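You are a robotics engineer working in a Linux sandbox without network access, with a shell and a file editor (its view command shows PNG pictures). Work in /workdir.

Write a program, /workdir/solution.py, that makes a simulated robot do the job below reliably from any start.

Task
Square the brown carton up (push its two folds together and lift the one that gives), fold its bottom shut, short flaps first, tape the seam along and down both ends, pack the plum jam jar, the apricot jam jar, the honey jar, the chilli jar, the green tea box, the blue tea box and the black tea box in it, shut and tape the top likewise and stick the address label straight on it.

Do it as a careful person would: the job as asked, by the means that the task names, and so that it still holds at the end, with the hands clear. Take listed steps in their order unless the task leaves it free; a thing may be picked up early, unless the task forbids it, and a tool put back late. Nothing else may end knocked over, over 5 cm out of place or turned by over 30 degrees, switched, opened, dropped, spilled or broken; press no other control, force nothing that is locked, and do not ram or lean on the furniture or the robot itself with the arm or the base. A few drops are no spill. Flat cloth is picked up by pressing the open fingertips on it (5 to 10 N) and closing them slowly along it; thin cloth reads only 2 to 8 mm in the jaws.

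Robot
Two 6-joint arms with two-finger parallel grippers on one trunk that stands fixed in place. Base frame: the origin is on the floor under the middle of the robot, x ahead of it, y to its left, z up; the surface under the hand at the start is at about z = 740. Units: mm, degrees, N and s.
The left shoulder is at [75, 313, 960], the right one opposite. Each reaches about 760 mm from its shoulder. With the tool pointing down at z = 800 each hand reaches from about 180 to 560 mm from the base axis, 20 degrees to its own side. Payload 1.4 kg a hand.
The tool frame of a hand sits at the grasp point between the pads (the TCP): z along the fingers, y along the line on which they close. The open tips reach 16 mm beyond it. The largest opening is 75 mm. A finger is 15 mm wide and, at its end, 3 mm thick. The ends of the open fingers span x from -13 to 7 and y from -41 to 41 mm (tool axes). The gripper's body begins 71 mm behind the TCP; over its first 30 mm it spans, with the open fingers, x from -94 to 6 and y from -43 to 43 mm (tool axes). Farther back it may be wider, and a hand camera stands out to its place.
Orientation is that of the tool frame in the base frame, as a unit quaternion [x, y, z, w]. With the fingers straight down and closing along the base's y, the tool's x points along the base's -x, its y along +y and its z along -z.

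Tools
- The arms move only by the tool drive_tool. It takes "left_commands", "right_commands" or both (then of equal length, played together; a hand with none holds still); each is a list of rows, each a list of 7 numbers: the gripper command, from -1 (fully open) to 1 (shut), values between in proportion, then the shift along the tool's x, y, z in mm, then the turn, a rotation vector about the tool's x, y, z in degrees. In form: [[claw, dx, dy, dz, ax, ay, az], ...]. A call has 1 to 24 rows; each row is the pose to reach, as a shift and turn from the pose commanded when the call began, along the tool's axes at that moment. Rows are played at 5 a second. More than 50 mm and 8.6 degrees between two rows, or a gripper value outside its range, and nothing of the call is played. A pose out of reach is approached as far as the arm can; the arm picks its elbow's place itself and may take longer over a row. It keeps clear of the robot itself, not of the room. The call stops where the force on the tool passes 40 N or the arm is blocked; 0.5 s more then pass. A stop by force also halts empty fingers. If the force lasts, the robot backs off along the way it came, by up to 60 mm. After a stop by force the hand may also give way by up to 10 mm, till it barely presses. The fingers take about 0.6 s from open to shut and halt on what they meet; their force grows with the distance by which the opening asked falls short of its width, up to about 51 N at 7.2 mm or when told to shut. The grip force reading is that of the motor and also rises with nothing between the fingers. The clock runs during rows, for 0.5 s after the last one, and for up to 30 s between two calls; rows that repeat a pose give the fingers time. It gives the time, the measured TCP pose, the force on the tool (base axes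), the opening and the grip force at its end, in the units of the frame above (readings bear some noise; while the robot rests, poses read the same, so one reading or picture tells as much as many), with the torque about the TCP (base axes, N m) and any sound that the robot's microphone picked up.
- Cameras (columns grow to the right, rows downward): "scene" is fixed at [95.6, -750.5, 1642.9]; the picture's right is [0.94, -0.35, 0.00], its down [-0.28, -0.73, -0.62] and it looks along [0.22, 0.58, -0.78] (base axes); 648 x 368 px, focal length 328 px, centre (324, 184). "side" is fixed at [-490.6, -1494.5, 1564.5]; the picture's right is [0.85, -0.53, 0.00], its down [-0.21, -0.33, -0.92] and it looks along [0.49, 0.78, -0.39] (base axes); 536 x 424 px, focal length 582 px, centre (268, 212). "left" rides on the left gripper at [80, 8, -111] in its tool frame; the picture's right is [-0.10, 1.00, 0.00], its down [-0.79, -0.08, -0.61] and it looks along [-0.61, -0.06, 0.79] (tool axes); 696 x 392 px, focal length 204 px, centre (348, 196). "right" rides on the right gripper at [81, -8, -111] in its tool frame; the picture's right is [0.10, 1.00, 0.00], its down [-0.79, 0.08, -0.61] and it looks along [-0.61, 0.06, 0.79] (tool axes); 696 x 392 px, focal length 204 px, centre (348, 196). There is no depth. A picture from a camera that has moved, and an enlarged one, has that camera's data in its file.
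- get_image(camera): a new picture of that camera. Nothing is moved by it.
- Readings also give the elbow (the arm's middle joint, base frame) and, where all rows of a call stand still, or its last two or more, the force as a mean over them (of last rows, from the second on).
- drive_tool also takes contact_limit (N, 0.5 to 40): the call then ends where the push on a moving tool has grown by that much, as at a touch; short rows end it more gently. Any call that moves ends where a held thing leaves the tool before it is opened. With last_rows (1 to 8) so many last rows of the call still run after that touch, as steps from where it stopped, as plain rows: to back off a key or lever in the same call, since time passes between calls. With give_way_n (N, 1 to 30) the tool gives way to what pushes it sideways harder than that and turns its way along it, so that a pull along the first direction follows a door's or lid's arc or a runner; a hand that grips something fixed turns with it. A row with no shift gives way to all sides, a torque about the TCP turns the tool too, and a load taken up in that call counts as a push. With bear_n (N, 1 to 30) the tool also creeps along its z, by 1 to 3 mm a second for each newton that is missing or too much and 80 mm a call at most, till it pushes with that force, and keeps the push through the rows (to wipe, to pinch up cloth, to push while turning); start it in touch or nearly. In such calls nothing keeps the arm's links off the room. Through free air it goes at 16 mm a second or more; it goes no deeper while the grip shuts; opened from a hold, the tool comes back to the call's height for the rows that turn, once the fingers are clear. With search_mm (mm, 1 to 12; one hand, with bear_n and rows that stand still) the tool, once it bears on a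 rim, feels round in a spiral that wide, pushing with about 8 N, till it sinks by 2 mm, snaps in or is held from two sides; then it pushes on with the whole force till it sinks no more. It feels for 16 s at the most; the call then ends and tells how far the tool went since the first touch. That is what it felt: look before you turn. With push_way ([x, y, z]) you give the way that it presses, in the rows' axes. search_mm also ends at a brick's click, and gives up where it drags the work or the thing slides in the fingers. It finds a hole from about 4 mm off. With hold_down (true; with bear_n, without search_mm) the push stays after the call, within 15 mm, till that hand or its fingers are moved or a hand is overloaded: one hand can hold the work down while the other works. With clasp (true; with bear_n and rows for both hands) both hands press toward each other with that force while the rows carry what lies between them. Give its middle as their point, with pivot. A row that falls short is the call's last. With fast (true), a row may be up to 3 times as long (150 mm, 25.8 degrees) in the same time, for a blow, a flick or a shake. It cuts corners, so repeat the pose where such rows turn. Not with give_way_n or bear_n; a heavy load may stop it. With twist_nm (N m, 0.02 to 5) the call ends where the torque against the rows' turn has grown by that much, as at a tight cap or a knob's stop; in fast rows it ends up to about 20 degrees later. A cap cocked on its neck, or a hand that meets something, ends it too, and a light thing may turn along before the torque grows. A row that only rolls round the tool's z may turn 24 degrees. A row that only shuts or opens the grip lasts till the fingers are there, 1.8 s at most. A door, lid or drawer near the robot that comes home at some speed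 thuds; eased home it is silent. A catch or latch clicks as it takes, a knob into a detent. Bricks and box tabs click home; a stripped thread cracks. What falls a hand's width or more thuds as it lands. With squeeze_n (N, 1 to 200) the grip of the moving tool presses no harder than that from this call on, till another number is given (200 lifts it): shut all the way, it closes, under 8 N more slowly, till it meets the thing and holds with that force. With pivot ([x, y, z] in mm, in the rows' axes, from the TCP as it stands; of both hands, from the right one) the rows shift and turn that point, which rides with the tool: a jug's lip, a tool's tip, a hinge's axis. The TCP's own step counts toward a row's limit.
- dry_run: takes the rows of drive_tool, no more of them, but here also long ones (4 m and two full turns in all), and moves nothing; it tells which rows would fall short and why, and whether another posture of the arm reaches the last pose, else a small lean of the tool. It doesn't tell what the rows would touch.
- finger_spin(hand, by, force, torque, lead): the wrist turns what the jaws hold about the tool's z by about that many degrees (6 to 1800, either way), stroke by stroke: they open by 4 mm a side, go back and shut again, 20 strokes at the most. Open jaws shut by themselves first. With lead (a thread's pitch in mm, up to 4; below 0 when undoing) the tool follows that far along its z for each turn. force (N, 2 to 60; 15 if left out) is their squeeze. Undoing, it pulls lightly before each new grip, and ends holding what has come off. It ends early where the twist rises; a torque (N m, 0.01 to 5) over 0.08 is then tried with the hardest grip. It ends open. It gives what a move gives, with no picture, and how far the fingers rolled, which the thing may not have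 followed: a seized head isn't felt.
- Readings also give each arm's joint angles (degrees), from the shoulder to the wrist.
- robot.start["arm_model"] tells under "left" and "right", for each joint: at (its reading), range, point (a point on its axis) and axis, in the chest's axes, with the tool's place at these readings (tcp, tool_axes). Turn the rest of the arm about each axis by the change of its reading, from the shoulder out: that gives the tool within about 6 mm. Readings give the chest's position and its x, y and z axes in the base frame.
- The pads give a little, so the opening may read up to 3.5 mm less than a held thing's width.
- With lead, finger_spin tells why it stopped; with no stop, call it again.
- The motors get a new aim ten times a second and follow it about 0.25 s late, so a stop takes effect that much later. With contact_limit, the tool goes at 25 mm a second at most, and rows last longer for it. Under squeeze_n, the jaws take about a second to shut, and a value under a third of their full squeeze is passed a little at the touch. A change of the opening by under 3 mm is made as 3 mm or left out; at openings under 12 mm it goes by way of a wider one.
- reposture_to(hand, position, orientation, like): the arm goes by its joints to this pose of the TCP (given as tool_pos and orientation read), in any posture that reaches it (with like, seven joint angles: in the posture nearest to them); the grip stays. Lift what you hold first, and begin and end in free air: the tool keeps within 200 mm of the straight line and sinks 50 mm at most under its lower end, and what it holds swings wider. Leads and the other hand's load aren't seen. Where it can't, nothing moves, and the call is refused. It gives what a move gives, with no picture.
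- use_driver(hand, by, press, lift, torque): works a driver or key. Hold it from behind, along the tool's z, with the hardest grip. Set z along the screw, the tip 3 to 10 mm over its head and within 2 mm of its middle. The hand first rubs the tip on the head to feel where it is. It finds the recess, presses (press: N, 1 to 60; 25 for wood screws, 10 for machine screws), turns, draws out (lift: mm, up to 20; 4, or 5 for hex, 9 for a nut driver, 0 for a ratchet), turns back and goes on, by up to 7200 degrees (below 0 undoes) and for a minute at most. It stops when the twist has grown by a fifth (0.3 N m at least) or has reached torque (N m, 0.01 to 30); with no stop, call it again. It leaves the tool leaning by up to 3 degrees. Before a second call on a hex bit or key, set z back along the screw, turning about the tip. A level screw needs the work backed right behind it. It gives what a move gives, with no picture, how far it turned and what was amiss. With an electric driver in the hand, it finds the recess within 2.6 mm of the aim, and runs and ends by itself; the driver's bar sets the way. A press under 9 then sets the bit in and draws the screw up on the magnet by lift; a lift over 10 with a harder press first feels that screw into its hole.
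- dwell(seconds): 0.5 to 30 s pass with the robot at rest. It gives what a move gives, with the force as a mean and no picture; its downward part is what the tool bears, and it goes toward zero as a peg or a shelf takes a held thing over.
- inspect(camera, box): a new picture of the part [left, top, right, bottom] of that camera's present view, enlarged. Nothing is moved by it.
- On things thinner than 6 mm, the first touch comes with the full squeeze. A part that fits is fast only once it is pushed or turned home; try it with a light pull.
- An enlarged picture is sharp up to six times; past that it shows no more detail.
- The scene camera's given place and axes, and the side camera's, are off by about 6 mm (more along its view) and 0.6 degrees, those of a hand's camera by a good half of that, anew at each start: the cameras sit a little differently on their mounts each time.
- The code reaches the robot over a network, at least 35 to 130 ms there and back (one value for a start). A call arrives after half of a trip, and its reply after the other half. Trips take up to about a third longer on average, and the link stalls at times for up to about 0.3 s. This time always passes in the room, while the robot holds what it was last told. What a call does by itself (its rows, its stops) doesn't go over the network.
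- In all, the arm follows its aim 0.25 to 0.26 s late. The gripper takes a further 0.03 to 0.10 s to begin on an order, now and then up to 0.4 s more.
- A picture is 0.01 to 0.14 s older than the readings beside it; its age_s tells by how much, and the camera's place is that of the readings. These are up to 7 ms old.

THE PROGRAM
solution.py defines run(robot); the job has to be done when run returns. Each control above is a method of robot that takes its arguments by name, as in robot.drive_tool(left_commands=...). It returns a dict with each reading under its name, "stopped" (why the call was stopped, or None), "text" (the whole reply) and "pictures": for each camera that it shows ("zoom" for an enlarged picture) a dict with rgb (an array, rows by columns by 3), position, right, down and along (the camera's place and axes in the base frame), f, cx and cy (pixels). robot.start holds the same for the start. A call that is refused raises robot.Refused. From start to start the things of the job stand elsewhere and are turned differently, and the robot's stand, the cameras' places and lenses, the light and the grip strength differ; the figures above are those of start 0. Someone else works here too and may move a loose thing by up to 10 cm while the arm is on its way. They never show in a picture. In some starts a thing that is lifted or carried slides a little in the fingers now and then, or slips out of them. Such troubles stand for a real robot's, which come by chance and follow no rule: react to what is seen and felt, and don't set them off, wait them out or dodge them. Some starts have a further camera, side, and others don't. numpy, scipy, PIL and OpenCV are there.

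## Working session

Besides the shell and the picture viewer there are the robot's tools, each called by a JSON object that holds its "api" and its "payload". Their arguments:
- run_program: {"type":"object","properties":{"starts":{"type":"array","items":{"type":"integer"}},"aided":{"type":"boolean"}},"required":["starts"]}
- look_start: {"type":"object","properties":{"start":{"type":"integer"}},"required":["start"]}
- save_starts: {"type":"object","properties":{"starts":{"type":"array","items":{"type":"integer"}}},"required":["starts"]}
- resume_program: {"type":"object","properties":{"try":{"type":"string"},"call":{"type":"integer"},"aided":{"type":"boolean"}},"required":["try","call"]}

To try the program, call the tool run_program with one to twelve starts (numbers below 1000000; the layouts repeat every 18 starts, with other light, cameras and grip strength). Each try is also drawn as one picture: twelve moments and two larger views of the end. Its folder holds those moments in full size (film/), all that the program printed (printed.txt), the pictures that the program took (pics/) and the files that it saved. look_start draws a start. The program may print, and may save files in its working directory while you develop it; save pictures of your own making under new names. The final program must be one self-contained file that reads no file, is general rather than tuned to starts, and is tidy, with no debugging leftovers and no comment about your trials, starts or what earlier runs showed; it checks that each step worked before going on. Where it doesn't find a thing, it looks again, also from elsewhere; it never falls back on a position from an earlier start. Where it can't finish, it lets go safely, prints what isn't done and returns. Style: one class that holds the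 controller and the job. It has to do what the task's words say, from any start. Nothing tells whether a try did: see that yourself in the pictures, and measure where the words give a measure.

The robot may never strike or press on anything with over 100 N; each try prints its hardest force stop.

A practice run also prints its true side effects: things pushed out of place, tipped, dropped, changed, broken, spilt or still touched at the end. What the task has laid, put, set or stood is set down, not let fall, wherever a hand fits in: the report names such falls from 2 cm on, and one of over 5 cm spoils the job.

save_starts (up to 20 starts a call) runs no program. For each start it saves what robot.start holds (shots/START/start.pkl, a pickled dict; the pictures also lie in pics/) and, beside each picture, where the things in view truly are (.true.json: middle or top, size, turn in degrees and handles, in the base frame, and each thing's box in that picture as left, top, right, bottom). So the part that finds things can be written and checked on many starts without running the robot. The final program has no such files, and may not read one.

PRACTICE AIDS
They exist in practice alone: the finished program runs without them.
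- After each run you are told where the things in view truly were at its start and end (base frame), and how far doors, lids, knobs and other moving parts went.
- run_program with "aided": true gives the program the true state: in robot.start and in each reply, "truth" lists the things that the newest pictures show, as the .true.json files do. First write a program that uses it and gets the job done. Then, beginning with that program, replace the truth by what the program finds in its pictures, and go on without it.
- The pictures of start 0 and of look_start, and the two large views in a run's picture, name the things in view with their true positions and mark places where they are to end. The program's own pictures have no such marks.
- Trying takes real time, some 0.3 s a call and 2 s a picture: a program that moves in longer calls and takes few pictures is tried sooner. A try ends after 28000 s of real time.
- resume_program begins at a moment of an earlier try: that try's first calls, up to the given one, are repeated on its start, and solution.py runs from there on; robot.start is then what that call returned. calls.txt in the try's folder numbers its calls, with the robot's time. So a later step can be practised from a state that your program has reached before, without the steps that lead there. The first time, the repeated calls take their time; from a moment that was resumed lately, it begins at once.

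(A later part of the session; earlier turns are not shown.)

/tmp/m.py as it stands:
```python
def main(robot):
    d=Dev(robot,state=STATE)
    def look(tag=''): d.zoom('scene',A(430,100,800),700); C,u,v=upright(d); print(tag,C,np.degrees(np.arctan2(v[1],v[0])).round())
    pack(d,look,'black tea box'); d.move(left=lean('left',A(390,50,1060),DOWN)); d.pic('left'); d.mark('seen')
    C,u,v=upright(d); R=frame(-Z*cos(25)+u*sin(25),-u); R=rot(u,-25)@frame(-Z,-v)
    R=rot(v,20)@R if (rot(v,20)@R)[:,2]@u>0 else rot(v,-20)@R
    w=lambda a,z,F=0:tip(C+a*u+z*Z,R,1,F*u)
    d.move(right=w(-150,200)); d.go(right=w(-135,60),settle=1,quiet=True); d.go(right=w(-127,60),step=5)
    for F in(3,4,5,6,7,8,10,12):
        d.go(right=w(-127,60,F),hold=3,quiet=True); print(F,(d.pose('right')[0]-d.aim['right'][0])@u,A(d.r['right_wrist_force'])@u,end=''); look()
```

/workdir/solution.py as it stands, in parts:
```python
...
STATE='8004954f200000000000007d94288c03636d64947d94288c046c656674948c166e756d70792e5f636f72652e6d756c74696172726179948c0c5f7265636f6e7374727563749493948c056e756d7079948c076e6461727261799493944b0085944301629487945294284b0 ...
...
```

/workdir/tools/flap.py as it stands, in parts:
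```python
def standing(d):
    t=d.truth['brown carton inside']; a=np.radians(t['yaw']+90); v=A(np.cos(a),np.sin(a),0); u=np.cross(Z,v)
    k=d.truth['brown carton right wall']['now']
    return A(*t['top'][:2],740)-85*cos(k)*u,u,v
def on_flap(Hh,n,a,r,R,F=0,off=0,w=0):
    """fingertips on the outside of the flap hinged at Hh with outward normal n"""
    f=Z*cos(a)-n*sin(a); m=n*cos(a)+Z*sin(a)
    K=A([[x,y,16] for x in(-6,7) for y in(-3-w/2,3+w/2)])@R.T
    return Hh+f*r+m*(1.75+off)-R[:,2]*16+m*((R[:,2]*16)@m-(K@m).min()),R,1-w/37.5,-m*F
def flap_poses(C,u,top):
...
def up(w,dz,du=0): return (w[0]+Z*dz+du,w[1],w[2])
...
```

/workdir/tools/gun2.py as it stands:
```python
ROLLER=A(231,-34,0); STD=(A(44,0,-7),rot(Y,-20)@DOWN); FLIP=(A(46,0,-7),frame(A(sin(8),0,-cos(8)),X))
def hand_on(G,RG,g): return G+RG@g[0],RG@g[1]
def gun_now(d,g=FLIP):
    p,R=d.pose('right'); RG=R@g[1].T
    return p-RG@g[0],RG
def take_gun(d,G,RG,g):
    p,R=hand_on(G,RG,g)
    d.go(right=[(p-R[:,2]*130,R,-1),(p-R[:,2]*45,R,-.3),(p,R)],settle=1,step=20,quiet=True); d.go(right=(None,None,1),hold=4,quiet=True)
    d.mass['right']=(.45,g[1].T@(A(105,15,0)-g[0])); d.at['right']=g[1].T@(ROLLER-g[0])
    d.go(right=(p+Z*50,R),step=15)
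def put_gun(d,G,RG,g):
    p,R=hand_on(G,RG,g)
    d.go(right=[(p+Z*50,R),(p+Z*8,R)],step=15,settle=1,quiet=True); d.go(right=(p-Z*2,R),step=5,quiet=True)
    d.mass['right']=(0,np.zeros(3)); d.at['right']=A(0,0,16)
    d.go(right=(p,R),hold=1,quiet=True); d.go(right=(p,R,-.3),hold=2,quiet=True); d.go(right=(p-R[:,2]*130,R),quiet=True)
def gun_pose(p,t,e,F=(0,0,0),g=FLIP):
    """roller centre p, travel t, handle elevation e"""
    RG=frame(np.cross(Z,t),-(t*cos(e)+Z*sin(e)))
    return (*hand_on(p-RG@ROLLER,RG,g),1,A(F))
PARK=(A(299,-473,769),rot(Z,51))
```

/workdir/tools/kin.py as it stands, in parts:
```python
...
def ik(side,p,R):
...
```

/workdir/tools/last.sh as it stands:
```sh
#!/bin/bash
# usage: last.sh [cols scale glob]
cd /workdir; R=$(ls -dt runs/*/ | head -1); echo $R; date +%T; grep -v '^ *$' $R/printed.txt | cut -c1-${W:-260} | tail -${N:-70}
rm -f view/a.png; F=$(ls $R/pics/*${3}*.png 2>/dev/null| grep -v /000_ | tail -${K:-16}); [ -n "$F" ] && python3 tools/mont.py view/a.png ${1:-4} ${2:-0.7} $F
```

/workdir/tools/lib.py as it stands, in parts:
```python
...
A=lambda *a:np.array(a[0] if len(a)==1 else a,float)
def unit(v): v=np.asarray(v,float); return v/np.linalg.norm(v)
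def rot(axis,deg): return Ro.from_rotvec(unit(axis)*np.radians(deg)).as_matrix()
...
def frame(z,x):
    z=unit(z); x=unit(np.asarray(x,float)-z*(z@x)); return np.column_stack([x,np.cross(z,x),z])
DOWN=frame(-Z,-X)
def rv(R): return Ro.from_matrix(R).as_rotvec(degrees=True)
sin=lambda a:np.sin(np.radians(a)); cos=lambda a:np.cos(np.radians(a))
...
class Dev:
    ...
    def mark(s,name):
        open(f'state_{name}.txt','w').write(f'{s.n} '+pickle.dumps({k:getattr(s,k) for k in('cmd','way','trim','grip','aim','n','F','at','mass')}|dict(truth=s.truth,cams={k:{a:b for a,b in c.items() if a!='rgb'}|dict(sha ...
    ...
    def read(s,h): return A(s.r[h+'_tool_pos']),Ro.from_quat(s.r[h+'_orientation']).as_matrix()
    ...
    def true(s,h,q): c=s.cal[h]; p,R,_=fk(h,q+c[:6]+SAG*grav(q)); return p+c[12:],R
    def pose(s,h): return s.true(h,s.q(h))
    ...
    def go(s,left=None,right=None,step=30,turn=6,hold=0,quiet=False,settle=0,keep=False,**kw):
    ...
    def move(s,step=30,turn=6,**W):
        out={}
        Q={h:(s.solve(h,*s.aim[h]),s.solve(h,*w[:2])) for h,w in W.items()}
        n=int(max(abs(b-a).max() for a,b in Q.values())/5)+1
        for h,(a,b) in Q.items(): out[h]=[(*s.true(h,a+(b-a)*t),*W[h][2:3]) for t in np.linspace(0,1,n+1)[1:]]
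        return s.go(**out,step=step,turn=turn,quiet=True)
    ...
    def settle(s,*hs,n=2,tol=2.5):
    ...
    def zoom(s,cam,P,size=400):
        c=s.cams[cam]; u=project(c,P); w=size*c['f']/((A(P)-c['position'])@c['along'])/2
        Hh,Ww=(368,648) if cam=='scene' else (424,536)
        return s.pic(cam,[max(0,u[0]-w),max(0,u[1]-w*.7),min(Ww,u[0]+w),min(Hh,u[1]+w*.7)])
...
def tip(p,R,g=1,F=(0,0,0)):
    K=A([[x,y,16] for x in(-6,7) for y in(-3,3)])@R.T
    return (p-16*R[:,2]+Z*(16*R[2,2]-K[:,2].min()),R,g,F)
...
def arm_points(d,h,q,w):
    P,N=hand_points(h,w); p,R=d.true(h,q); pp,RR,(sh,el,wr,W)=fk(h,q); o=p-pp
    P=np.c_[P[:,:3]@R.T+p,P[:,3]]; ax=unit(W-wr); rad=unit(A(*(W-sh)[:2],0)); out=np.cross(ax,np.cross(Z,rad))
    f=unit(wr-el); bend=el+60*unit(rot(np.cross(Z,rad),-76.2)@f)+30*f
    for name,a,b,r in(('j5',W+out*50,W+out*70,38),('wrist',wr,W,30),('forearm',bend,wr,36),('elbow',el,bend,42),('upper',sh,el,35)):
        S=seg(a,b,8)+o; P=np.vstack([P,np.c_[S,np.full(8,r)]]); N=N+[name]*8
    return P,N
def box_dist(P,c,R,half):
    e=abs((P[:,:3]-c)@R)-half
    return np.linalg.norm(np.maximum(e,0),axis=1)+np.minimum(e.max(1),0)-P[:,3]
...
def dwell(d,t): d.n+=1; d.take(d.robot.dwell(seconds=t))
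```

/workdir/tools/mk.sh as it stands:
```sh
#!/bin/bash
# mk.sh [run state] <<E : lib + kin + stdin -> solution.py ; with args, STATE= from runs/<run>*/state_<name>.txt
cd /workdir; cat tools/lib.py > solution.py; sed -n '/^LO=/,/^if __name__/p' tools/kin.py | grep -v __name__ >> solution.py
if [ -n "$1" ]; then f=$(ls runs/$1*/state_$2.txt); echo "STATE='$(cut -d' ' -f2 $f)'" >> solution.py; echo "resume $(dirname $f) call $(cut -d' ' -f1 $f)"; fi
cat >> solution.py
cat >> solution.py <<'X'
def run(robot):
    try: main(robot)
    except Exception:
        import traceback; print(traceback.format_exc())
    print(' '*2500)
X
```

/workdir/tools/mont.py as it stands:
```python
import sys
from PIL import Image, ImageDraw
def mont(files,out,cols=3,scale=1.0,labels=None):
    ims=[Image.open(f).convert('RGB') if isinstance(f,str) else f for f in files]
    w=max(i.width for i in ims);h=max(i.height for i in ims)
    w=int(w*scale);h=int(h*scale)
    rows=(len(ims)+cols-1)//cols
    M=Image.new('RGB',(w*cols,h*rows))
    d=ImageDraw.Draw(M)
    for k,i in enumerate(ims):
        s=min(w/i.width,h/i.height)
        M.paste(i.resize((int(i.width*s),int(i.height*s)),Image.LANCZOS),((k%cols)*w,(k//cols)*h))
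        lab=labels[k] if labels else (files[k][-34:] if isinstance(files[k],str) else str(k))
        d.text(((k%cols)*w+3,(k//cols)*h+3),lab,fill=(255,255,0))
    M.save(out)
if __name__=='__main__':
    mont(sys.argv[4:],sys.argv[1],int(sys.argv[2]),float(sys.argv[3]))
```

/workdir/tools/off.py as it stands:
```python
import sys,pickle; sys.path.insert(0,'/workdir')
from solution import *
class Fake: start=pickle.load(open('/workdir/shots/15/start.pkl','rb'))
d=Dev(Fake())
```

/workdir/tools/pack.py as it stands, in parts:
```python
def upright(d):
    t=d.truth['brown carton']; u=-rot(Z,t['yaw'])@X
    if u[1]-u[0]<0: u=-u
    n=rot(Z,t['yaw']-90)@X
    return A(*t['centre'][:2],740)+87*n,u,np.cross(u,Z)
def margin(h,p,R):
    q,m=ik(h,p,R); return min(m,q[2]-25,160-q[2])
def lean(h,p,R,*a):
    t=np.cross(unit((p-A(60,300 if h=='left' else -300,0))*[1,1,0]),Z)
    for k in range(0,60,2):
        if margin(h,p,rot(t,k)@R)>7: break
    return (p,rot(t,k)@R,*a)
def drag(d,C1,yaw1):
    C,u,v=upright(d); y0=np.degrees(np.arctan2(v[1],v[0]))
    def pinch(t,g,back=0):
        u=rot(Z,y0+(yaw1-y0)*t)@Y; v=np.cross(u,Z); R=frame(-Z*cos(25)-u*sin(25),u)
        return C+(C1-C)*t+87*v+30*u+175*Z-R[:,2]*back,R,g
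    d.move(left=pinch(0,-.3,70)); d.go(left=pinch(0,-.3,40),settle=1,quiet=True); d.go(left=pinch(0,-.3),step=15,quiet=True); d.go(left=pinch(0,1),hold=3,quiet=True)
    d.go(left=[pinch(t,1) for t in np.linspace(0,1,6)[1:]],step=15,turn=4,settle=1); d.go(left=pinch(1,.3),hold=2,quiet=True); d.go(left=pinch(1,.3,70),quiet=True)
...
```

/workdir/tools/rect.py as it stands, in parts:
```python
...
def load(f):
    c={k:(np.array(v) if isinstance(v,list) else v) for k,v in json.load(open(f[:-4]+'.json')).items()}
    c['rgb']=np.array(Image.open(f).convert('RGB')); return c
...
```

View /workdir/view/a.png

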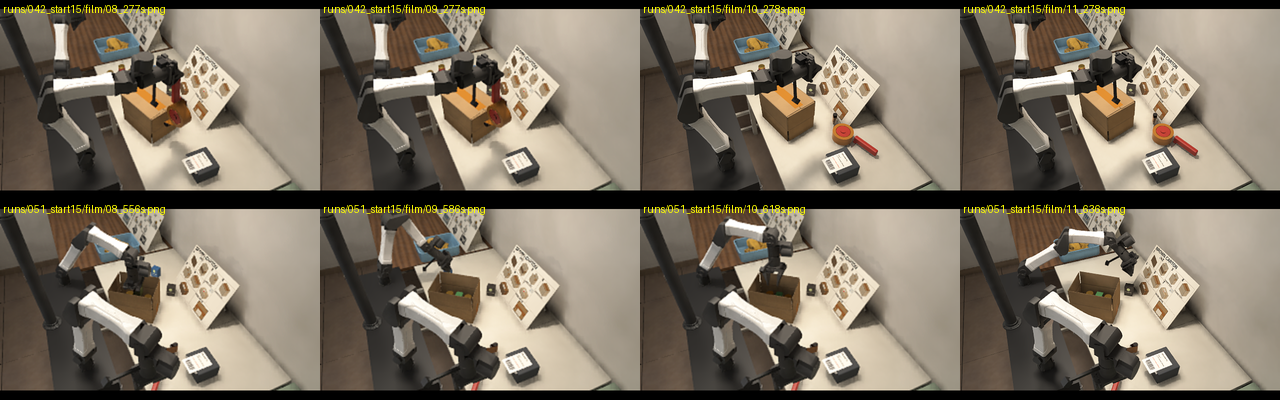

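```bash
cd /workdir; sed -i "s/    pack(d,look,'black tea box')/    d.cmd['left']=d.read('left'); d.aim['left']=d.pose('left'); d.jaws('left',-.8); look(); pack(d,look,'black tea box')/" /tmp/m.py; cat tools/flap.py tools/pack.py /tmp/m.py | tools/mk.sh 050 blue
```

```text
resume runs/050_start15 call 342
```

{"api": "resume_program", "payload": {"try": "runs/051_start15", "call": 352, "aided": true}}

```text
start 15: the program ran to its end; ended at 679 s after 31 calls; force stops 0; side effects: none; picture: runs/052_start15/film.png
truly, at the start (base frame, mm): brown carton middle [463.0, 70.0, 742.0], turned -90.0 degrees; plum jam jar middle [343.0, 237.0, 771.0], turned -158.0 degrees; brown carton inside top [418.0, 70.0, 828.0], turned -90.0 degrees; apricot jam jar middle [340.0, 377.0, 771.0], turned 73.0 degrees; honey jar middle [478.0, 342.0, 771.0], turned -95.0 degrees; chilli jar middle [429.0, 412.0, 771.0], turned 163.0 degrees; green tea box middle [541.0, 331.0, 774.0], turned 80.0 degrees; blue tea box middle [631.0, 294.0, 774.0], turned 121.0 degrees; black tea box middle [644.0, 83.0, 774.0], turned -38.0 degrees; address label middle [513.0, -455.0, 815.0], turned -90.0 degrees; brown carton back bottom flap middle [369.0, -100.0, 752.0], turned to 0.0 degrees (shut 90.0, open 0.0); brown carton front bottom flap middle [369.0, 70.0, 742.0], turned to 0.0 degrees (shut 90.0, open 0.0); brown carton right bottom flap middle [373.0, -135.0, 745.0], turned to -0.0 degrees (shut 90.0, open 0.0); brown carton left bottom flap middle [373.0, 105.0, 749.0], turned to 0.0 degrees (shut 90.0, open 0.0); brown carton back wall middle [463.0, -100.0, 752.0], turned to 178.0 degrees (shut 90.0, open 0.0); brown carton right wall middle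 [463.0, -135.0, 745.0], turned to 2.0 degrees (shut 90.0, open 0.0)
truly, at the end (base frame, mm): brown carton middle [348.0, -27.0, 792.0], turned 142.0 degrees; plum jam jar middle [476.0, 47.0, 778.0], turned 14.0 degrees; honey jar middle [389.0, 118.0, 778.0], turned 148.0 degrees; green tea box middle [433.0, 80.0, 777.0], turned -129.0 degrees; black tea box middle [455.0, 353.0, 766.0], turned -90.0 degrees; address label middle [513.0, -455.0, 815.0], turned -90.0 degrees; brown carton back wall middle [452.0, 112.0, 792.0], turned to 91.3 degrees (shut 90.0, open 0.0); brown carton back top flap middle [453.0, 113.0, 886.0], turned to -1.4 degrees (shut 90.0, open 0.0); brown carton right wall middle [304.0, 117.0, 792.0], turned to 88.7 degrees (shut 90.0, open 0.0); brown carton right top flap middle [305.0, 117.0, 882.0], turned to 1.0 degrees (shut 90.0, open 0.0); washing basket middle [478.0, 690.0, 780.0], turned 0.0 degrees; yellow t-shirt middle [469.0, 693.0, 777.0], its own corners (two of the hem, then the upper outer ends) [[473.0, 614.0, 746.0], [465.0, 686.0, 746.0], [567.0, 742.0, 746.0], [392.0, 638.0, 746.0]], the middle of its top edge [492.0, 777.0, 750.0], 21% lying open; red tape gun middle [347.0, -391.0, 769.0], turned 50.0 degrees; brown carton front bottom flap middle [375.0, 7.0, 742.0], turned to 90.0 degrees (shut 90.0, open 0.0); brown carton left bottom flap middle [462.0, -7.0, 745.0], turned to 89.7 degrees (shut 90.0, open 0.0); brown carton left wall middle [497.0, -33.0, 792.0], turned to 88.7 degrees (shut 90.0, open 0.0)
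truly, parts that move: brown carton back bottom flap turns from 90 (shut) to 0 (open) degrees: 0 at the start, 0 to 90 on the way, 90 at the end; brown carton front bottom flap turns from 90 (shut) to 0 (open) degrees: 0 at the start, 0 to 90 on the way, 90 at the end; brown carton right bottom flap turns from 90 (shut) to 0 (open) degrees: -0 at the start, -0 to 89.7 on the way, 89.7 at the end; brown carton left bottom flap turns from 90 (shut) to 0 (open) degrees: 0 at the start, 0 to 89.7 on the way, 89.7 at the end; brown carton back wall turns from 90 (shut) to 0 (open) degrees: 178 at the start, 91.3 to 178 on the way, 91.3 at the end; brown carton right wall turns from 90 (shut) to 0 (open) degrees: 2 at the start, 2 to 88.7 on the way, 88.7 at the end; brown carton front top flap turns from 90 (shut) to 0 (open) degrees: 0.8 at the start, 0.8 to 0.8 on the way, 0.8 at the end; brown carton left top flap turns from 90 (shut) to 0 (open) degrees: 1 at the start, 1 to 1 on the way, 1 at the end
```

```bash
cd /workdir; W=120 K=12 tools/last.sh 6 .35
```

```text
runs/052_start15/
12:40:51
 [401.6  41.6 740. ] 52.0
black tea box [52.0, 40.0, 68.0] -99 0
 fetch 19 126.0 30
   t 3.0 38.6 16.0   width 38.6 16.6
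[359] go t=659 l p=[441.3 358.5 809.9] e=[-4.2 -1.5 16.1] r=[-0.2 -0.1  0.1] F=[0.  0.9 0.9] w=38.6 q=[-10  18 127   1  
 [401.6  41.6 740. ] 52.0
black tea box 28 -90.0
   t 4.7 0.0 42.3   width 0.0 42.8
Traceback (most recent call last):
  File "solution.py", line 367, in run
    try: main(robot)
         ~~~~^^^^^^^
  File "solution.py", line 359, in main
    d.cmd['left']=d.read('left'); d.aim['left']=d.pose('left'); d.jaws('left',-.8); look(); pack(d,look,'black tea box')
                                                                                            ~~~~^^^^^^^^^^^^^^^^^^^^^^^^
  File "solution.py", line 349, in pack
    top,size,yaw=item(d,n); g=grasp(top,rot(Z,a)@X,-8); w=take(d,g,look)
                                                          ~~~~^^^^^^^^^^
  File "solution.py", line 333, in take
    t0=d.r['time']; d.jaws('left',1,squeeze_n=20); print('   t',round(d.r['time']-t0,1),d.r['left_gripper_width'],d.r['l
                                                                                                                        
AssertionError
```

View /workdir/view/a.png

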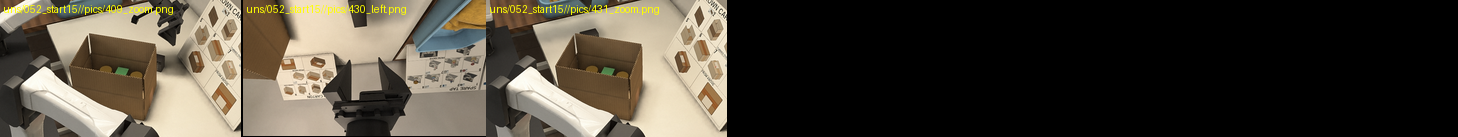

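```bash
cd /workdir; python3 - <<'E'
from PIL import Image
import json
for t in json.load(open('runs/052_start15/pics/409_zoom.true.json'))['things'] if __import__('os').path.exists('runs/052_start15/pics/409_zoom.true.json') else []:
    if 'black' in t['name']: print(t)
a=Image.open('runs/052_start15/pics/409_zoom.png').crop((340,0,560,230)).resize((440,460))
import glob
F=sorted(glob.glob('runs/052_start15/film/*'))[-4:]; print(F)
c=Image.new('RGB',(440*4,460)); c.paste(a,(0,0))
for i,f in enumerate(F[:3]): c.paste(Image.open(f).crop((200,40,420,270)).resize((440,460)),(440*(i+1),0))
c.resize((1320,345)).save('view/a.png')
E
```

```text
['runs/052_start15/film/08_652s.png', 'runs/052_start15/film/09_679s.png', 'runs/052_start15/film/10_679s.png', 'runs/052_start15/film/11_679s.png']
```

View /workdir/view/a.png

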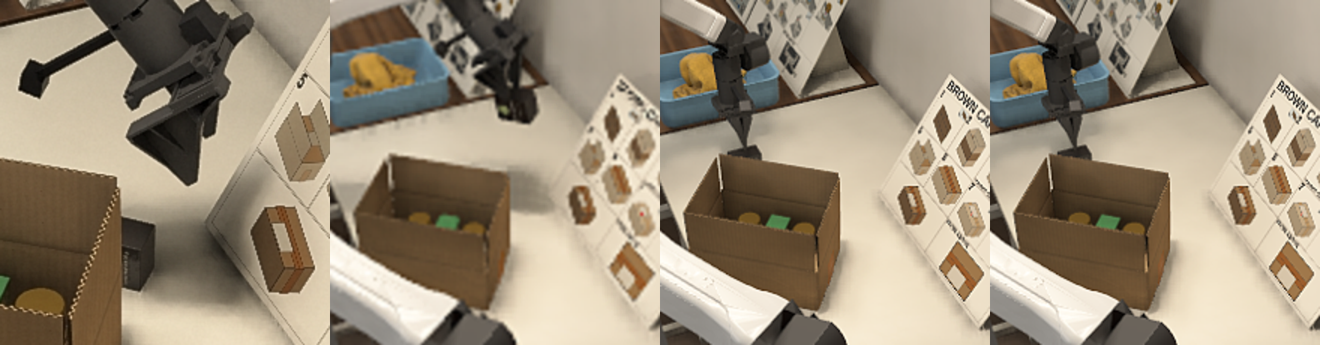

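```bash
cd /workdir; cat > /tmp/m.py <<'E'
def main(robot):
    d=Dev(robot,state=STATE)
    def look(tag=''): d.zoom('scene',A(430,100,800),700); C,u,v=upright(d); print(tag,C,np.degrees(np.arctan2(v[1],v[0])).round())
    C,u,v=upright(d); R=rot(u,-25)@frame(-Z,-v)
    R=rot(v,20)@R if (rot(v,20)@R)[:,2]@u>0 else rot(v,-20)@R
    w=lambda a,z,F=0:tip(C+a*u+z*Z,R,1,F*u)
    d.move(right=lean('right',*w(-190,230))); d.go(right=w(-140,60),settle=1,quiet=True); d.go(right=w(-127,60),step=5)
    for F in(3,4,5,6,7,8,10,12):
        d.go(right=w(-127,60,F),hold=3,quiet=True); print(F,round((d.pose('right')[0]-d.aim['right'][0])@u,1),round(A(d.r['right_wrist_force'])@u,1),end=''); look()
E
cat tools/flap.py tools/pack.py /tmp/m.py | tools/mk.sh 050 blue
cat > /tmp/s7.py <<'E'
exec(open('/workdir/tools/off.py').read())
top=101
def mm(h,L): return '%4.0f'%min(margin(h,*w[:2]) for w in L)
for Cx,Cy,yaw in((400,40,53),(430,0,51),(430,-70,54),(450,-40,45),(430,-70,15),(450,-20,15),(400,40,30),(400,40,15)):
    C=A(Cx,Cy,740);u=rot(Z,yaw)@Y;v=np.cross(u,Z); P=flap_poses(C,u,top)['P']
    def pin(s,a,phi,back):
        T=rot(u,-s*a); R=T@frame(-Z*cos(phi)-u*sin(phi),u); return P(0,85*s,0)+T@(103*u+64*Z)-R[:,2]*back,R
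    print(Cx,Cy,yaw,*[f"phi{phi}:"+mm('left',[pin(-1,a,phi,b) for a in(0,42,72) for b in(0,40)])+mm('left',[pin(1,a,phi,b) for a in(0,42,72) for b in(0,40)]) for phi in(73,60,45,30)],ik('left',*pin(-1,72,73,40))[0].round(),ik('left',*pin(1,72,73,40))[0].round())
E
python3 /tmp/s7.py
```

```text
resume runs/050_start15 call 342
400 40 53 phi73: -49 -47 phi60:  -9  -8 phi45:   7   8 phi30:  14  14 [  10.   60.  175. -137.   47.   68.] [  65.   58.  174. -135.  134.  -68.]
430 0 51 phi73: -29 -29 phi60:  -0  -0 phi45:  16  16 phi30:  14  14 [  18.   48.  166. -117.   53.   69.] [  60.   48.  166. -117.  127.  -69.]
430 -70 54 phi73: -22  -6 phi60:  -3  15 phi45:  16  14 phi30:  21  14 [  38.   45.  160. -110.   76.   71.] [ 70.  42. 150. -94. 140. -67.]
450 -40 45 phi73: -14 -21 phi60:  11   1 phi45:  18  20 phi30:  14  17 [  20.   43.  155. -102.   49.   68.] [  54.   45.  160. -109.  115.  -70.]
430 -70 15 phi73:   5 -15 phi60:   7  -9 phi45: -21   4 phi30: -45  15 [ 11.  43. 125. -51.  11.  46.] [  26.   44.  156. -103.   58.  -76.]
450 -20 15 phi73:   4 -13 phi60:  -4 -10 phi45: -44  -1 phi30: -50   8 [  3.  42. 112.   2.   6.   6.] [  14.   43.  156. -101.   45.  -78.]
400 40 30 phi73: -15 -62 phi60:  -1 -49 phi45:   6 -14 phi30: -13  -2 [ -6.  33. 153. -63.  10.  41.] [  20.   69.  177. -150.   66.  -75.]
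400 40 15 phi73:  -3 -27 phi60: -11 -31 phi45: -25 -23 phi30: -42 -10 [ -6.  52.  99.  83.   9. -73.] [   0.   47.  168. -115.   32.  -81.]
```

{"api": "resume_program", "payload": {"try": "runs/050_start15", "call": 342, "aided": true}}

```text
start 15: the program ran to its end; ended at 641 s after 21 calls; force stops 0; side effects: parcel left is still touched; picture: runs/053_start15/film.png
truly, at the start (base frame, mm): brown carton middle [463.0, 70.0, 742.0], turned -90.0 degrees; plum jam jar middle [343.0, 237.0, 771.0], turned -158.0 degrees; brown carton inside top [418.0, 70.0, 828.0], turned -90.0 degrees; apricot jam jar middle [340.0, 377.0, 771.0], turned 73.0 degrees; honey jar middle [478.0, 342.0, 771.0], turned -95.0 degrees; chilli jar middle [429.0, 412.0, 771.0], turned 163.0 degrees; green tea box middle [541.0, 331.0, 774.0], turned 80.0 degrees; blue tea box middle [631.0, 294.0, 774.0], turned 121.0 degrees; black tea box middle [644.0, 83.0, 774.0], turned -38.0 degrees; address label middle [513.0, -455.0, 815.0], turned -90.0 degrees; brown carton back bottom flap middle [369.0, -100.0, 752.0], turned to 0.0 degrees (shut 90.0, open 0.0); brown carton front bottom flap middle [369.0, 70.0, 742.0], turned to 0.0 degrees (shut 90.0, open 0.0); brown carton right bottom flap middle [373.0, -135.0, 745.0], turned to -0.0 degrees (shut 90.0, open 0.0); brown carton left bottom flap middle [373.0, 105.0, 749.0], turned to 0.0 degrees (shut 90.0, open 0.0); brown carton back wall middle [463.0, -100.0, 752.0], turned to 178.0 degrees (shut 90.0, open 0.0); brown carton right wall middle [463.0, -135.0, 745.0], turned to 2.0 degrees (shut 90.0, open 0.0)
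truly, at the end (base frame, mm): brown carton middle [302.0, 14.0, 792.0], turned 137.0 degrees; plum jam jar middle [436.0, 77.0, 778.0], turned 9.0 degrees; brown carton inside top [361.0, 77.0, 748.0], turned 137.0 degrees; apricot jam jar middle [365.0, 4.0, 778.0], turned 90.0 degrees; honey jar middle [354.0, 155.0, 778.0], turned 143.0 degrees; chilli jar middle [298.0, 138.0, 778.0], turned 39.0 degrees; green tea box middle [395.0, 113.0, 777.0], turned -134.0 degrees; blue tea box middle [324.0, 40.0, 777.0], turned -133.0 degrees; black tea box middle [644.0, 83.0, 774.0], turned -38.0 degrees; address label middle [513.0, -455.0, 815.0], turned -90.0 degrees; brown carton left wall middle [449.0, -4.0, 792.0], turned to 88.7 degrees (shut 90.0, open 0.0); brown carton left top flap middle [448.0, -3.0, 882.0], turned to 1.4 degrees (shut 90.0, open 0.0); brown carton left bottom flap middle [417.0, 25.0, 745.0], turned to 89.7 degrees (shut 90.0, open 0.0); brown carton front top flap middle [302.0, 14.0, 886.0], turned to 0.8 degrees (shut 90.0, open 0.0); brown carton front bottom flap middle [331.0, 45.0, 742.0], turned to 90.0 degrees (shut 90.0, open 0.0); brown carton back bottom flap middle [388.0, 112.0, 742.0], turned to 90.0 degrees (shut 90.0, open 0.0)
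truly, parts that move: brown carton back bottom flap turns from 90 (shut) to 0 (open) degrees: 0 at the start, 0 to 90 on the way, 90 at the end; brown carton front bottom flap turns from 90 (shut) to 0 (open) degrees: 0 at the start, 0 to 90 on the way, 90 at the end; brown carton right bottom flap turns from 90 (shut) to 0 (open) degrees: -0 at the start, -0 to -0 on the way, -0 at the end; brown carton left bottom flap turns from 90 (shut) to 0 (open) degrees: 0 at the start, 0 to 89.7 on the way, 89.7 at the end; brown carton back wall turns from 90 (shut) to 0 (open) degrees: 178 at the start, 91.3 to 178 on the way, 91.3 at the end; brown carton right wall turns from 90 (shut) to 0 (open) degrees: 2 at the start, 2 to 2 on the way, 2 at the end; brown carton front top flap turns from 90 (shut) to 0 (open) degrees: 0.8 at the start, 0.8 to 0.8 on the way, 0.8 at the end; brown carton left top flap turns from 90 (shut) to 0 (open) degrees: 1 at the start, 1 to 5.1 on the way, 1.4 at the end
```

```bash
cd /workdir; W=120 K=12 tools/last.sh 6 .35
```

```text
runs/053_start15/
12:43:40
[347] go t=630 r p=[501.7 -49.  809. ] e=[ 0.3 -3.9 -8.4] r=[-0.6  0.4 -0.1] F=[ 4.7  1.2 -0.4] w=0.0 q=[ 23  60  55  52
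3 1.5 -4.3 [400.6  42.6 740. ] 52.0
4 7.2 -5.9 [398.6  44.6 740. ] 52.0
5 18.8 -3.6 [391.9  51.6 740. ] 50.0
6 19.4 -4.3 [391.9  51.6 740. ] 50.0
7 26.3 -5.0 [386.9  56.6 740. ] 50.0
8 33.5 -4.0 [381.1  60.7 740. ] 49.0
10 47.3 -2.6 [370.2  69.7 740. ] 48.0
12 58.8 -3.7 [361.3  77.6 740. ] 47.0
```

```bash
cd /workdir; cat > /tmp/m.py <<'E'
def main(robot):
    d=Dev(robot,cal=None)
    d.go(left=(A(250,560,1000),DOWN),quiet=True)
    p0,R0=d.cmd['right']
    def test(p,R):
        r=robot.dry_run(right_commands=[[-1,*map(float,R0.T@(p-p0)),*map(float,rv(R0.T@R))]])
        return r['text']
    print(test(A(300,-100,900),DOWN)); print(test(A(100,-100,800),DOWN))
    for y in(-100,0,100,-560):
      for z in(620,700,760,800,840,880,920):
        ok=lambda x:'would meet' not in test(A(x,y,z),DOWN)
        lo,hi=0,320
        if ok(lo): print(y,z,'free'); continue
        for i in range(6):
            m=(lo+hi)/2
            if ok(m): hi=m
            else: lo=m
        P,N=arm_points(d,'right',ik('right',A(hi,y,z),DOWN)[0],75); k=np.argmin(P[:,0]-P[:,3]+1e4*np.array([n not in('camera','tip','finger','body') for n in N]))
        print(y,z,hi,N[k],P[k],ik('right',A(hi,y,z),DOWN)[0].round())
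E
cat /tmp/m.py | tools/mk.sh; python3 tools/mont.py view/a.png 2 1 start0/pics/000_side.png shots/9/pics/000_scene.png
```

```text
(no output)
```

{"api": "run_program", "payload": {"starts": [15]}}

```text
start 15: the program ran to its end; ended at 10 s after 175 calls; force stops 0; side effects: none; picture: runs/054_start15/film.png
truly, at the start (base frame, mm): brown carton middle [463.0, 70.0, 742.0], turned -90.0 degrees; plum jam jar middle [343.0, 237.0, 771.0], turned -158.0 degrees; brown carton inside top [418.0, 70.0, 828.0], turned -90.0 degrees; apricot jam jar middle [340.0, 377.0, 771.0], turned 73.0 degrees; honey jar middle [478.0, 342.0, 771.0], turned -95.0 degrees; chilli jar middle [429.0, 412.0, 771.0], turned 163.0 degrees; green tea box middle [541.0, 331.0, 774.0], turned 80.0 degrees; blue tea box middle [631.0, 294.0, 774.0], turned 121.0 degrees; black tea box middle [644.0, 83.0, 774.0], turned -38.0 degrees; address label middle [513.0, -455.0, 815.0], turned -90.0 degrees; brown carton back bottom flap middle [369.0, -100.0, 752.0], turned to 0.0 degrees (shut 90.0, open 0.0); brown carton front bottom flap middle [369.0, 70.0, 742.0], turned to 0.0 degrees (shut 90.0, open 0.0); brown carton right bottom flap middle [373.0, -135.0, 745.0], turned to -0.0 degrees (shut 90.0, open 0.0); brown carton left bottom flap middle [373.0, 105.0, 749.0], turned to 0.0 degrees (shut 90.0, open 0.0); brown carton back wall middle [463.0, -100.0, 752.0], turned to 178.0 degrees (shut 90.0, open 0.0); brown carton right wall middle [463.0, -135.0, 745.0], turned to 2.0 degrees (shut 90.0, open 0.0)
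truly, at the end (base frame, mm): brown carton middle [463.0, 70.0, 742.0], turned -90.0 degrees; plum jam jar middle [343.0, 237.0, 771.0], turned -158.0 degrees; brown carton inside top [418.0, 70.0, 828.0], turned -90.0 degrees; apricot jam jar middle [340.0, 377.0, 771.0], turned 73.0 degrees; honey jar middle [478.0, 342.0, 771.0], turned -95.0 degrees; chilli jar middle [429.0, 412.0, 771.0], turned 163.0 degrees; green tea box middle [541.0, 331.0, 774.0], turned 80.0 degrees; blue tea box middle [631.0, 294.0, 774.0], turned 121.0 degrees; black tea box middle [644.0, 83.0, 774.0], turned -38.0 degrees; address label middle [513.0, -455.0, 815.0], turned -90.0 degrees; brown carton back bottom flap middle [369.0, -100.0, 752.0], turned to 0.0 degrees (shut 90.0, open 0.0); brown carton front bottom flap middle [369.0, 70.0, 742.0], turned to 0.0 degrees (shut 90.0, open 0.0); brown carton right bottom flap middle [373.0, -135.0, 745.0], turned to -0.0 degrees (shut 90.0, open 0.0); brown carton left bottom flap middle [373.0, 105.0, 749.0], turned to 0.0 degrees (shut 90.0, open 0.0); brown carton back wall middle [463.0, -100.0, 752.0], turned to 178.0 degrees (shut 90.0, open 0.0); brown carton right wall middle [463.0, -135.0, 745.0], turned to 2.0 degrees (shut 90.0, open 0.0)
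truly, parts that move: brown carton back bottom flap turns from 90 (shut) to 0 (open) degrees: 0 at the start, 0 to 0 on the way, 0 at the end; brown carton front bottom flap turns from 90 (shut) to 0 (open) degrees: 0 at the start, 0 to 0 on the way, 0 at the end; brown carton right bottom flap turns from 90 (shut) to 0 (open) degrees: -0 at the start, -0 to -0 on the way, -0 at the end; brown carton left bottom flap turns from 90 (shut) to 0 (open) degrees: 0 at the start, 0 to 0 on the way, 0 at the end; brown carton back wall turns from 90 (shut) to 0 (open) degrees: 178 at the start, 178 to 178 on the way, 178 at the end; brown carton right wall turns from 90 (shut) to 0 (open) degrees: 2 at the start, 2 to 2 on the way, 2 at the end
```

```bash
cd /workdir; grep -v '^ *$' $(ls -dt runs/*/ | head -1)/printed.txt | cut -c1-330
```

```text
every row is in reach
right hand would fall short: row 1 (row 1: the arm would meet the robot's body; short by 107.0 mm and 0.0 degrees; no clear posture reaches the last pose from here)
-100 620 270.0 camera [ 187.5 -109.2  738.8   16. ] [ 38.  58. 117.   5.  90.  38.]
-100 700 270.0 camera [ 187.7 -109.   818.8   16. ] [ 38.  42. 122.  17.  90.  38.]
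-100 760 170.0 camera [  88.3 -109.   879.2   16. ] [ 52.  20. 139.  21.  90.  52.]
-100 800 170.0 camera [  88.3 -108.9  919.1   16. ] [ 52.  12. 137.  31.  90.  52.]
-100 840 170.0 camera [  88.4 -108.8  959.    16. ] [ 52.   5. 133.  42.  90.  52.]
-100 880 free
-100 920 free
0 620 270.0 camera [187.4  -9.9 737.7  16. ] [50. 65. 97. 19. 90. 50.]
0 700 265.0 camera [182.7  -9.5 817.7  16. ] [ 50.  50. 102.  28.  90.  50.]
0 760 170.0 camera [ 88.3  -9.3 878.2  16. ] [ 63.  33. 117.  30.  90.  63.]
0 800 170.0 camera [ 88.4  -9.1 918.1  16. ] [ 63.  27. 115.  38.  90.  63.]
0 840 170.0 camera [ 88.5  -8.9 958.   16. ] [ 63.  22. 112.  47.  90.  63.]
0 880 85.0 camera [  3.8  -8.8 998.   16. ] [ 77.  12. 115.  53.  90.  77.]
0 920 85.0 camera [   3.9   -8.5 1037.9   16. ] [ 77.   9. 108.  62.  90.  77.]
100 620 270.0 camera [187.4  89.5 736.2  16. ] [58. 77. 65. 37. 90. 58.]
100 700 270.0 camera [187.8  90.1 816.2  16. ] [58. 65. 71. 45. 90. 58.]
100 760 170.0 camera [ 88.4  90.5 876.7  16. ] [69. 48. 88. 44. 90. 69.]
100 800 170.0 camera [ 88.5  90.8 916.6  16. ] [69. 44. 86. 50. 90. 69.]
100 840 170.0 camera [ 88.7  91.1 956.5  16. ] [69. 40. 83. 57. 90. 69.]
100 880 free
100 920 free
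-560 620 270.0 camera [ 187.4 -566.4  738.1   16. ] [-46.  61. 106.  13.  90. -46.]
-560 700 195.0 camera [ 113.1 -566.7  818.5   16. ] [-55.  41. 124.  16.  90. -55.]
-560 760 185.0 camera [ 103.2 -566.8  878.5   16. ] [-57.  29. 125.  27.  90. -57.]
-560 800 175.0 camera [  93.4 -567.   918.4   16. ] [-59.  21. 124.  35.  90. -59.]
-560 840 160.0 camera [  78.5 -567.1  958.4   16. ] [-61.  14. 122.  44.  90. -61.]
-560 880 115.0 camera [  33.7 -567.2  998.3   16. ] [-69.   6. 122.  52.  90. -69.]
-560 920 60.0 camera [ -21.1 -567.4 1038.1   16. ] [-80.  -0. 118.  62.  90. -80.]
```

View /workdir/view/a.png

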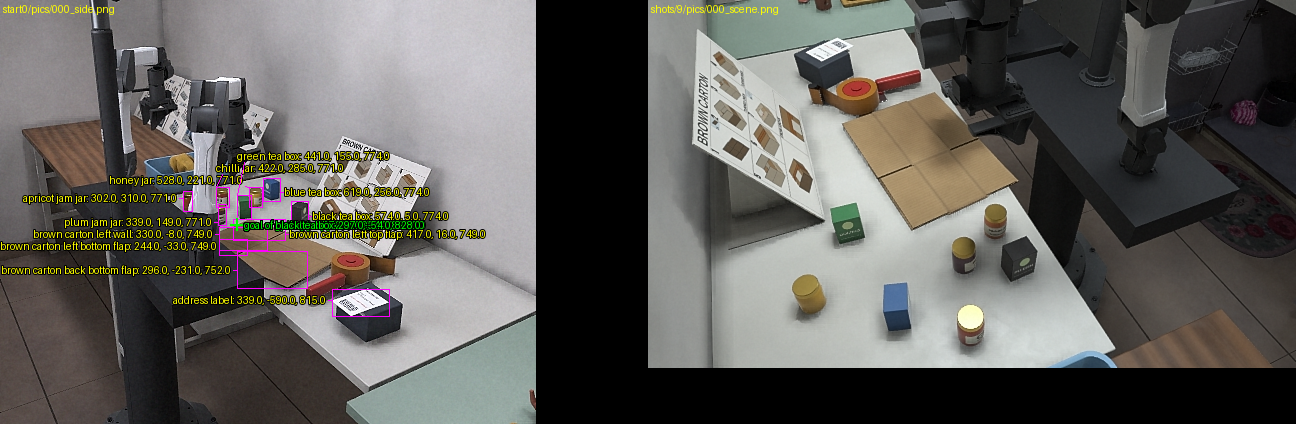

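```bash
cd /workdir
python3 - <<'E'
s=open('/workdir/tools/flap.py').read()
s=s.replace('118.3','121.7').replace('85*s','86.8*s').replace('-85+60','-86.8+60').replace('s,85-62','s,86.8-62').replace('-85*cos(k)','-87*cos(k)')
s+='''
def top_poses(C,u):
    f=flap_poses(C,u,102.5); P=f['P']; v=np.cross(u,Z); RW=rot(u,-20)@frame(-Z,-v); RF=frame(-Z*cos(48)-u*sin(48),u)
    f['sr']=lambda a,F=0,off=0:on_flap(P(-121.7,16,-3.5),-u,a,62,RW,F,off,0)
    def sweep(s,a,F=0,z=0,off=0,at=60,w=45):
        n=Z*sin(a)+s*v*cos(a); return (tip(P(at,s*(86.8-62*sin(a)+(1.7+3+off)*cos(a)-w/2),1.7*sin(a)+62*cos(a)+z),RF)[0],RF,1-w/37.5,-F*n)
    f['sweep']=sweep
    return f
'''
open('/workdir/tools/flap.py','w').write(s)
E
cat tools/flap.py tools/gun2.py tools/tape.py tools/pack.py /tmp/m.py | tools/mk.sh
cat > /tmp/s8.py <<'E'
exec(open('/workdir/tools/off.py').read())
def mm(h,L): return '%3.0f'%min(margin(h,*w[:2]) for w in L)
PLAT=(A(0,0,780),np.eye(3),A(155,450,60))
def gunpts(w):
    RG=w[1]@FLIP[1].T; G=w[0]-RG@FLIP[0]
    ring=[(126+54*cos(a),28+54*sin(a),z,0) for a in range(0,360,20) for z in(-25,25)]
    K=A(ring+[(x,0,0,16) for x in range(-65,70,15)]+[(231,-34,z,12) for z in(-25,0,25)]+[(221,-8,z,3) for z in(-25,25)])
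    return np.c_[K[:,:3]@RG.T+G,K[:,3]]
def pts(h,w,ww): return arm_points(d,h,ik(h,*w[:2])[0],ww)[0]
def dist(P,Q): return (np.linalg.norm(P[:,None,:3]-Q[None,:,:3],axis=2)-P[:,None,3]-Q[None,:,3]).min()
if __name__=='__main__':
 for top in(102.5,189):
  for Cx,Cy,yaw in((400,40,53),(450,50,57),(430,0,52),(440,-40,54),(370,-10,50),(350,-30,50),(400,-60,54),(360,-70,55),(430,-70,54),(480,-30,58)):
    C=A(Cx,Cy,740);u=rot(Z,yaw)@Y;v=np.cross(u,Z); f=top_poses(C,u); g=flap_poses(C,u,top); P=g['P']
    n=unit(v*cos(30)+u*sin(30)); RA=frame(-Z*cos(45)-n*sin(45),n*cos(60)+np.cross(Z,n)*sin(60)); L=tip(P(20,68,1.7),RA); PL=pts('left',L,0)
    S=[gun_pose(P(a,0,z),u,e) for a,z,e in((-160,-50,94),(-120,15,93),(-15,13,84),(30,13,72),(60,13,62),(110,13,45),(136,-50,40),(136,-50,58),(175,-50,58),(175,50,62))]
    print(top,Cx,Cy,yaw,'sl',mm('left',[f['sl'](a) for a in(-15,50,108)]),'sr',mm('right',[up(f['sr'](-15,0,15),40)]+[f['sr'](a) for a in(-15,50,108)]),'keep',mm('left',[f['keep'](65),f['keep'](100)]),'sweep',mm('left',[f['sweep'](s,a,0,z) for s in(-1,1) for a,z in((0,40),(0,0),(45,0),(90,0))]),
      'gun',mm('right',S),'anchor',mm('left',[L]),'plat %.0f'%min(box_dist(np.vstack([pts('right',w,22)[:-24],gunpts(w)]),*PLAT).min() for w in S),'arms %.0f'%min(dist(PL,pts('right',w,22)) for w in S[2:]),'gun-left %.0f'%min(dist(PL,gunpts(w)) for w in S[2:]),
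      'xmax %.0f'%max(gunpts(S[0])[:,0]),'zmin %.0f'%min((gunpts(w)[:,2]-gunpts(w)[:,3]).min()-740 for w in S))
E
python3 /tmp/s8.py
```

```text
102.5 400 40 53 sl  14 sr -15 keep   2 sweep  14 gun  32 anchor  39 plat 41 arms 39 gun-left -5 xmax 641 zmin 40
102.5 450 50 57 sl  20 sr -69 keep  10 sweep  22 gun  29 anchor  35 plat 61 arms 47 gun-left 6 xmax 701 zmin 40
102.5 430 0 52 sl  22 sr -23 keep  13 sweep  25 gun  26 anchor  36 plat 50 arms 56 gun-left 20 xmax 668 zmin 40
102.5 440 -40 54 sl  29 sr -25 keep  21 sweep  33 gun  15 anchor  40 plat 55 arms 79 gun-left 38 xmax 684 zmin 40
102.5 370 -10 50 sl  16 sr  23 keep   4 sweep  16 gun  21 anchor  44 plat 41 arms 65 gun-left 26 xmax 603 zmin 40
102.5 350 -30 50 sl  17 sr  27 keep   5 sweep  17 gun  16 anchor  44 plat 31 arms 82 gun-left 37 xmax 583 zmin 40
102.5 400 -60 54 sl  28 sr  15 keep  19 sweep  31 gun   9 anchor  46 plat 41 arms 107 gun-left 39 xmax 644 zmin 40
102.5 360 -70 55 sl  26 sr  24 keep  16 sweep  28 gun   4 anchor  47 plat 32 arms 129 gun-left 39 xmax 606 zmin 40
102.5 430 -70 54 sl  33 sr -11 keep  25 sweep  37 gun   8 anchor  44 plat 50 arms 97 gun-left 39 xmax 674 zmin 40
102.5 480 -30 58 sl  35 sr -71 keep  27 sweep  40 gun  17 anchor  33 plat 77 arms 79 gun-left 38 xmax 733 zmin 40
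189 400 40 53 sl  14 sr -15 keep   2 sweep  14 gun  42 anchor  22 plat 86 arms 26 gun-left 5 xmax 641 zmin 127
189 450 50 57 sl  20 sr -69 keep  10 sweep  22 gun  43 anchor  17 plat 128 arms 31 gun-left 12 xmax 701 zmin 127
189 430 0 52 sl  22 sr -23 keep  13 sweep  25 gun  36 anchor  18 plat 116 arms 42 gun-left 24 xmax 668 zmin 127
189 440 -40 54 sl  29 sr -25 keep  21 sweep  33 gun  25 anchor  23 plat 123 arms 70 gun-left 38 xmax 684 zmin 127
189 370 -10 50 sl  16 sr  23 keep   4 sweep  16 gun  34 anchor  29 plat 64 arms 51 gun-left 32 xmax 603 zmin 127
189 350 -30 50 sl  17 sr  27 keep   5 sweep  17 gun  29 anchor  34 plat 47 arms 69 gun-left 38 xmax 583 zmin 127
189 400 -60 54 sl  28 sr  15 keep  19 sweep  31 gun  20 anchor  34 plat 85 arms 90 gun-left 39 xmax 644 zmin 127
189 360 -70 55 sl  26 sr  24 keep  16 sweep  28 gun  17 anchor  43 plat 49 arms 114 gun-left 40 xmax 606 zmin 127
189 430 -70 54 sl  33 sr -11 keep  25 sweep  37 gun  18 anchor  27 plat 113 arms 87 gun-left 39 xmax 674 zmin 127
189 480 -30 58 sl  35 sr -71 keep  27 sweep  40 gun  24 anchor  13 plat 149 arms 76 gun-left 38 xmax 733 zmin 127
```

```bash
cd /workdir; cat >> tools/flap.py <<'E'
def close_top(d,look):
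    C,u,v=upright(d); f=top_poses(C,u); W=f['sweep']
    d.move(left=up(f['sl'](-15,0,25),70),right=up(f['sr'](-15,0,15),70)); d.go(left=f['sl'](-15,0,15),right=f['sr'](-15,0,10),hold=1,quiet=True)
    for S in(np.linspace(0,48,5),np.linspace(60,106,5)):
        d.go(left=[f['sl'](a,min(a/10,4.5)) for a in S],right=[f['sr'](a,min(a/10,4.5)) for a in S],step=15,hold=1); look('short')
    dwell(d,22)
    S=(100,85,70,50); d.go(left=[f['sl'](a,0,6) for a in S]+[up(f['sl'](50,0,6),60,u*30)],right=[f['sr'](a,0,6) for a in S]+[up(f['sr'](50,0,6),40)],quiet=True); look('rest'); d.mark('short')
    d.go(right=f['wedge'](60,0,25),left=f['keep'](60,0,15),quiet=True)
    d.go(left=[f['keep'](a,F) for a,F in((65,0),(80,4),(100,4.5))],step=10,hold=1,quiet=True); d.settle('right')
    d.go(right=[f['wedge'](a,F) for a,F in((60,0),(75,3),(85,3.5),(93,3.5))],step=8,hold=1); look('wedge')
    d.go(left=[f['keep'](92,1),f['keep'](85,0,8),up(f['keep'](85,0,8),70,u*50)],right=[(*f['wedge'](100,5.5)[:3],-F*Z+u*1) for F in(6,10,14)],step=15); look('wedged')
    d.go(left=[W(-1,0,0,50,12,90),W(-1,0,0,0,12,90)],settle=1,quiet=True)
    d.go(left=[W(-1,a,F,0,0,90) for a,F in((0,0),(8,5),(20,6),(33,6),(45,6))],step=8,hold=1); look('near45'); d.mark('near45')
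    d.go(right=[f['wedge'](100,0,0,-1),f['wedge'](93,0,0,.3),f['wedge'](93,0,0,1),f['wedge'](93,0,80,1)],quiet=True); look('left')
    d.go(left=[W(-1,a,F,0,0,90) for a,F in((60,7),(75,8),(88,9))],step=8,hold=1); look('near88')
    d.go(right=f['near'](88,0,30),settle=1,quiet=True); d.go(right=[f['near'](88),f['near'](90,14)],step=10,hold=1)
    d.go(left=[W(-1,88,0,0,0,90),W(-1,88,0,100,0,90),W(1,0,0,50,12),W(1,0,0,0,12)],settle=1,quiet=True); look('taken')
    d.go(left=[W(1,a,F) for a,F in((0,0),(8,5),(20,6),(33,6),(45,6))],step=8,hold=1); look('far45')
    d.go(left=[W(1,a,F) for a,F in((60,7),(75,8),(86,9),(90,18))],step=8,hold=1); look('far')
    d.go(right=[f['near'](90),f['near'](90,0,30),up(f['near'](90,0,70),0,-u*50-v*80)],quiet=True); look('held'); d.mark('folded')
E
cat > /tmp/m.py <<'E'
def main(robot):
    d=Dev(robot,state=STATE)
    def look(tag=''): d.zoom('scene',A(420,-40,820),520); C,u,v=upright(d); print(tag,C,np.degrees(np.arctan2(v[1],v[0])).round(),[round(d.truth[f'brown carton {n} top flap']['now']) for n in('right','left','front','back')])
    drag(d,A(405,-55,740),54); look(); d.mark('spot')
    close_top(d,look)
E
cat tools/flap.py tools/pack.py /tmp/m.py | tools/mk.sh 050 blue
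```

```text
resume runs/050_start15 call 342
```

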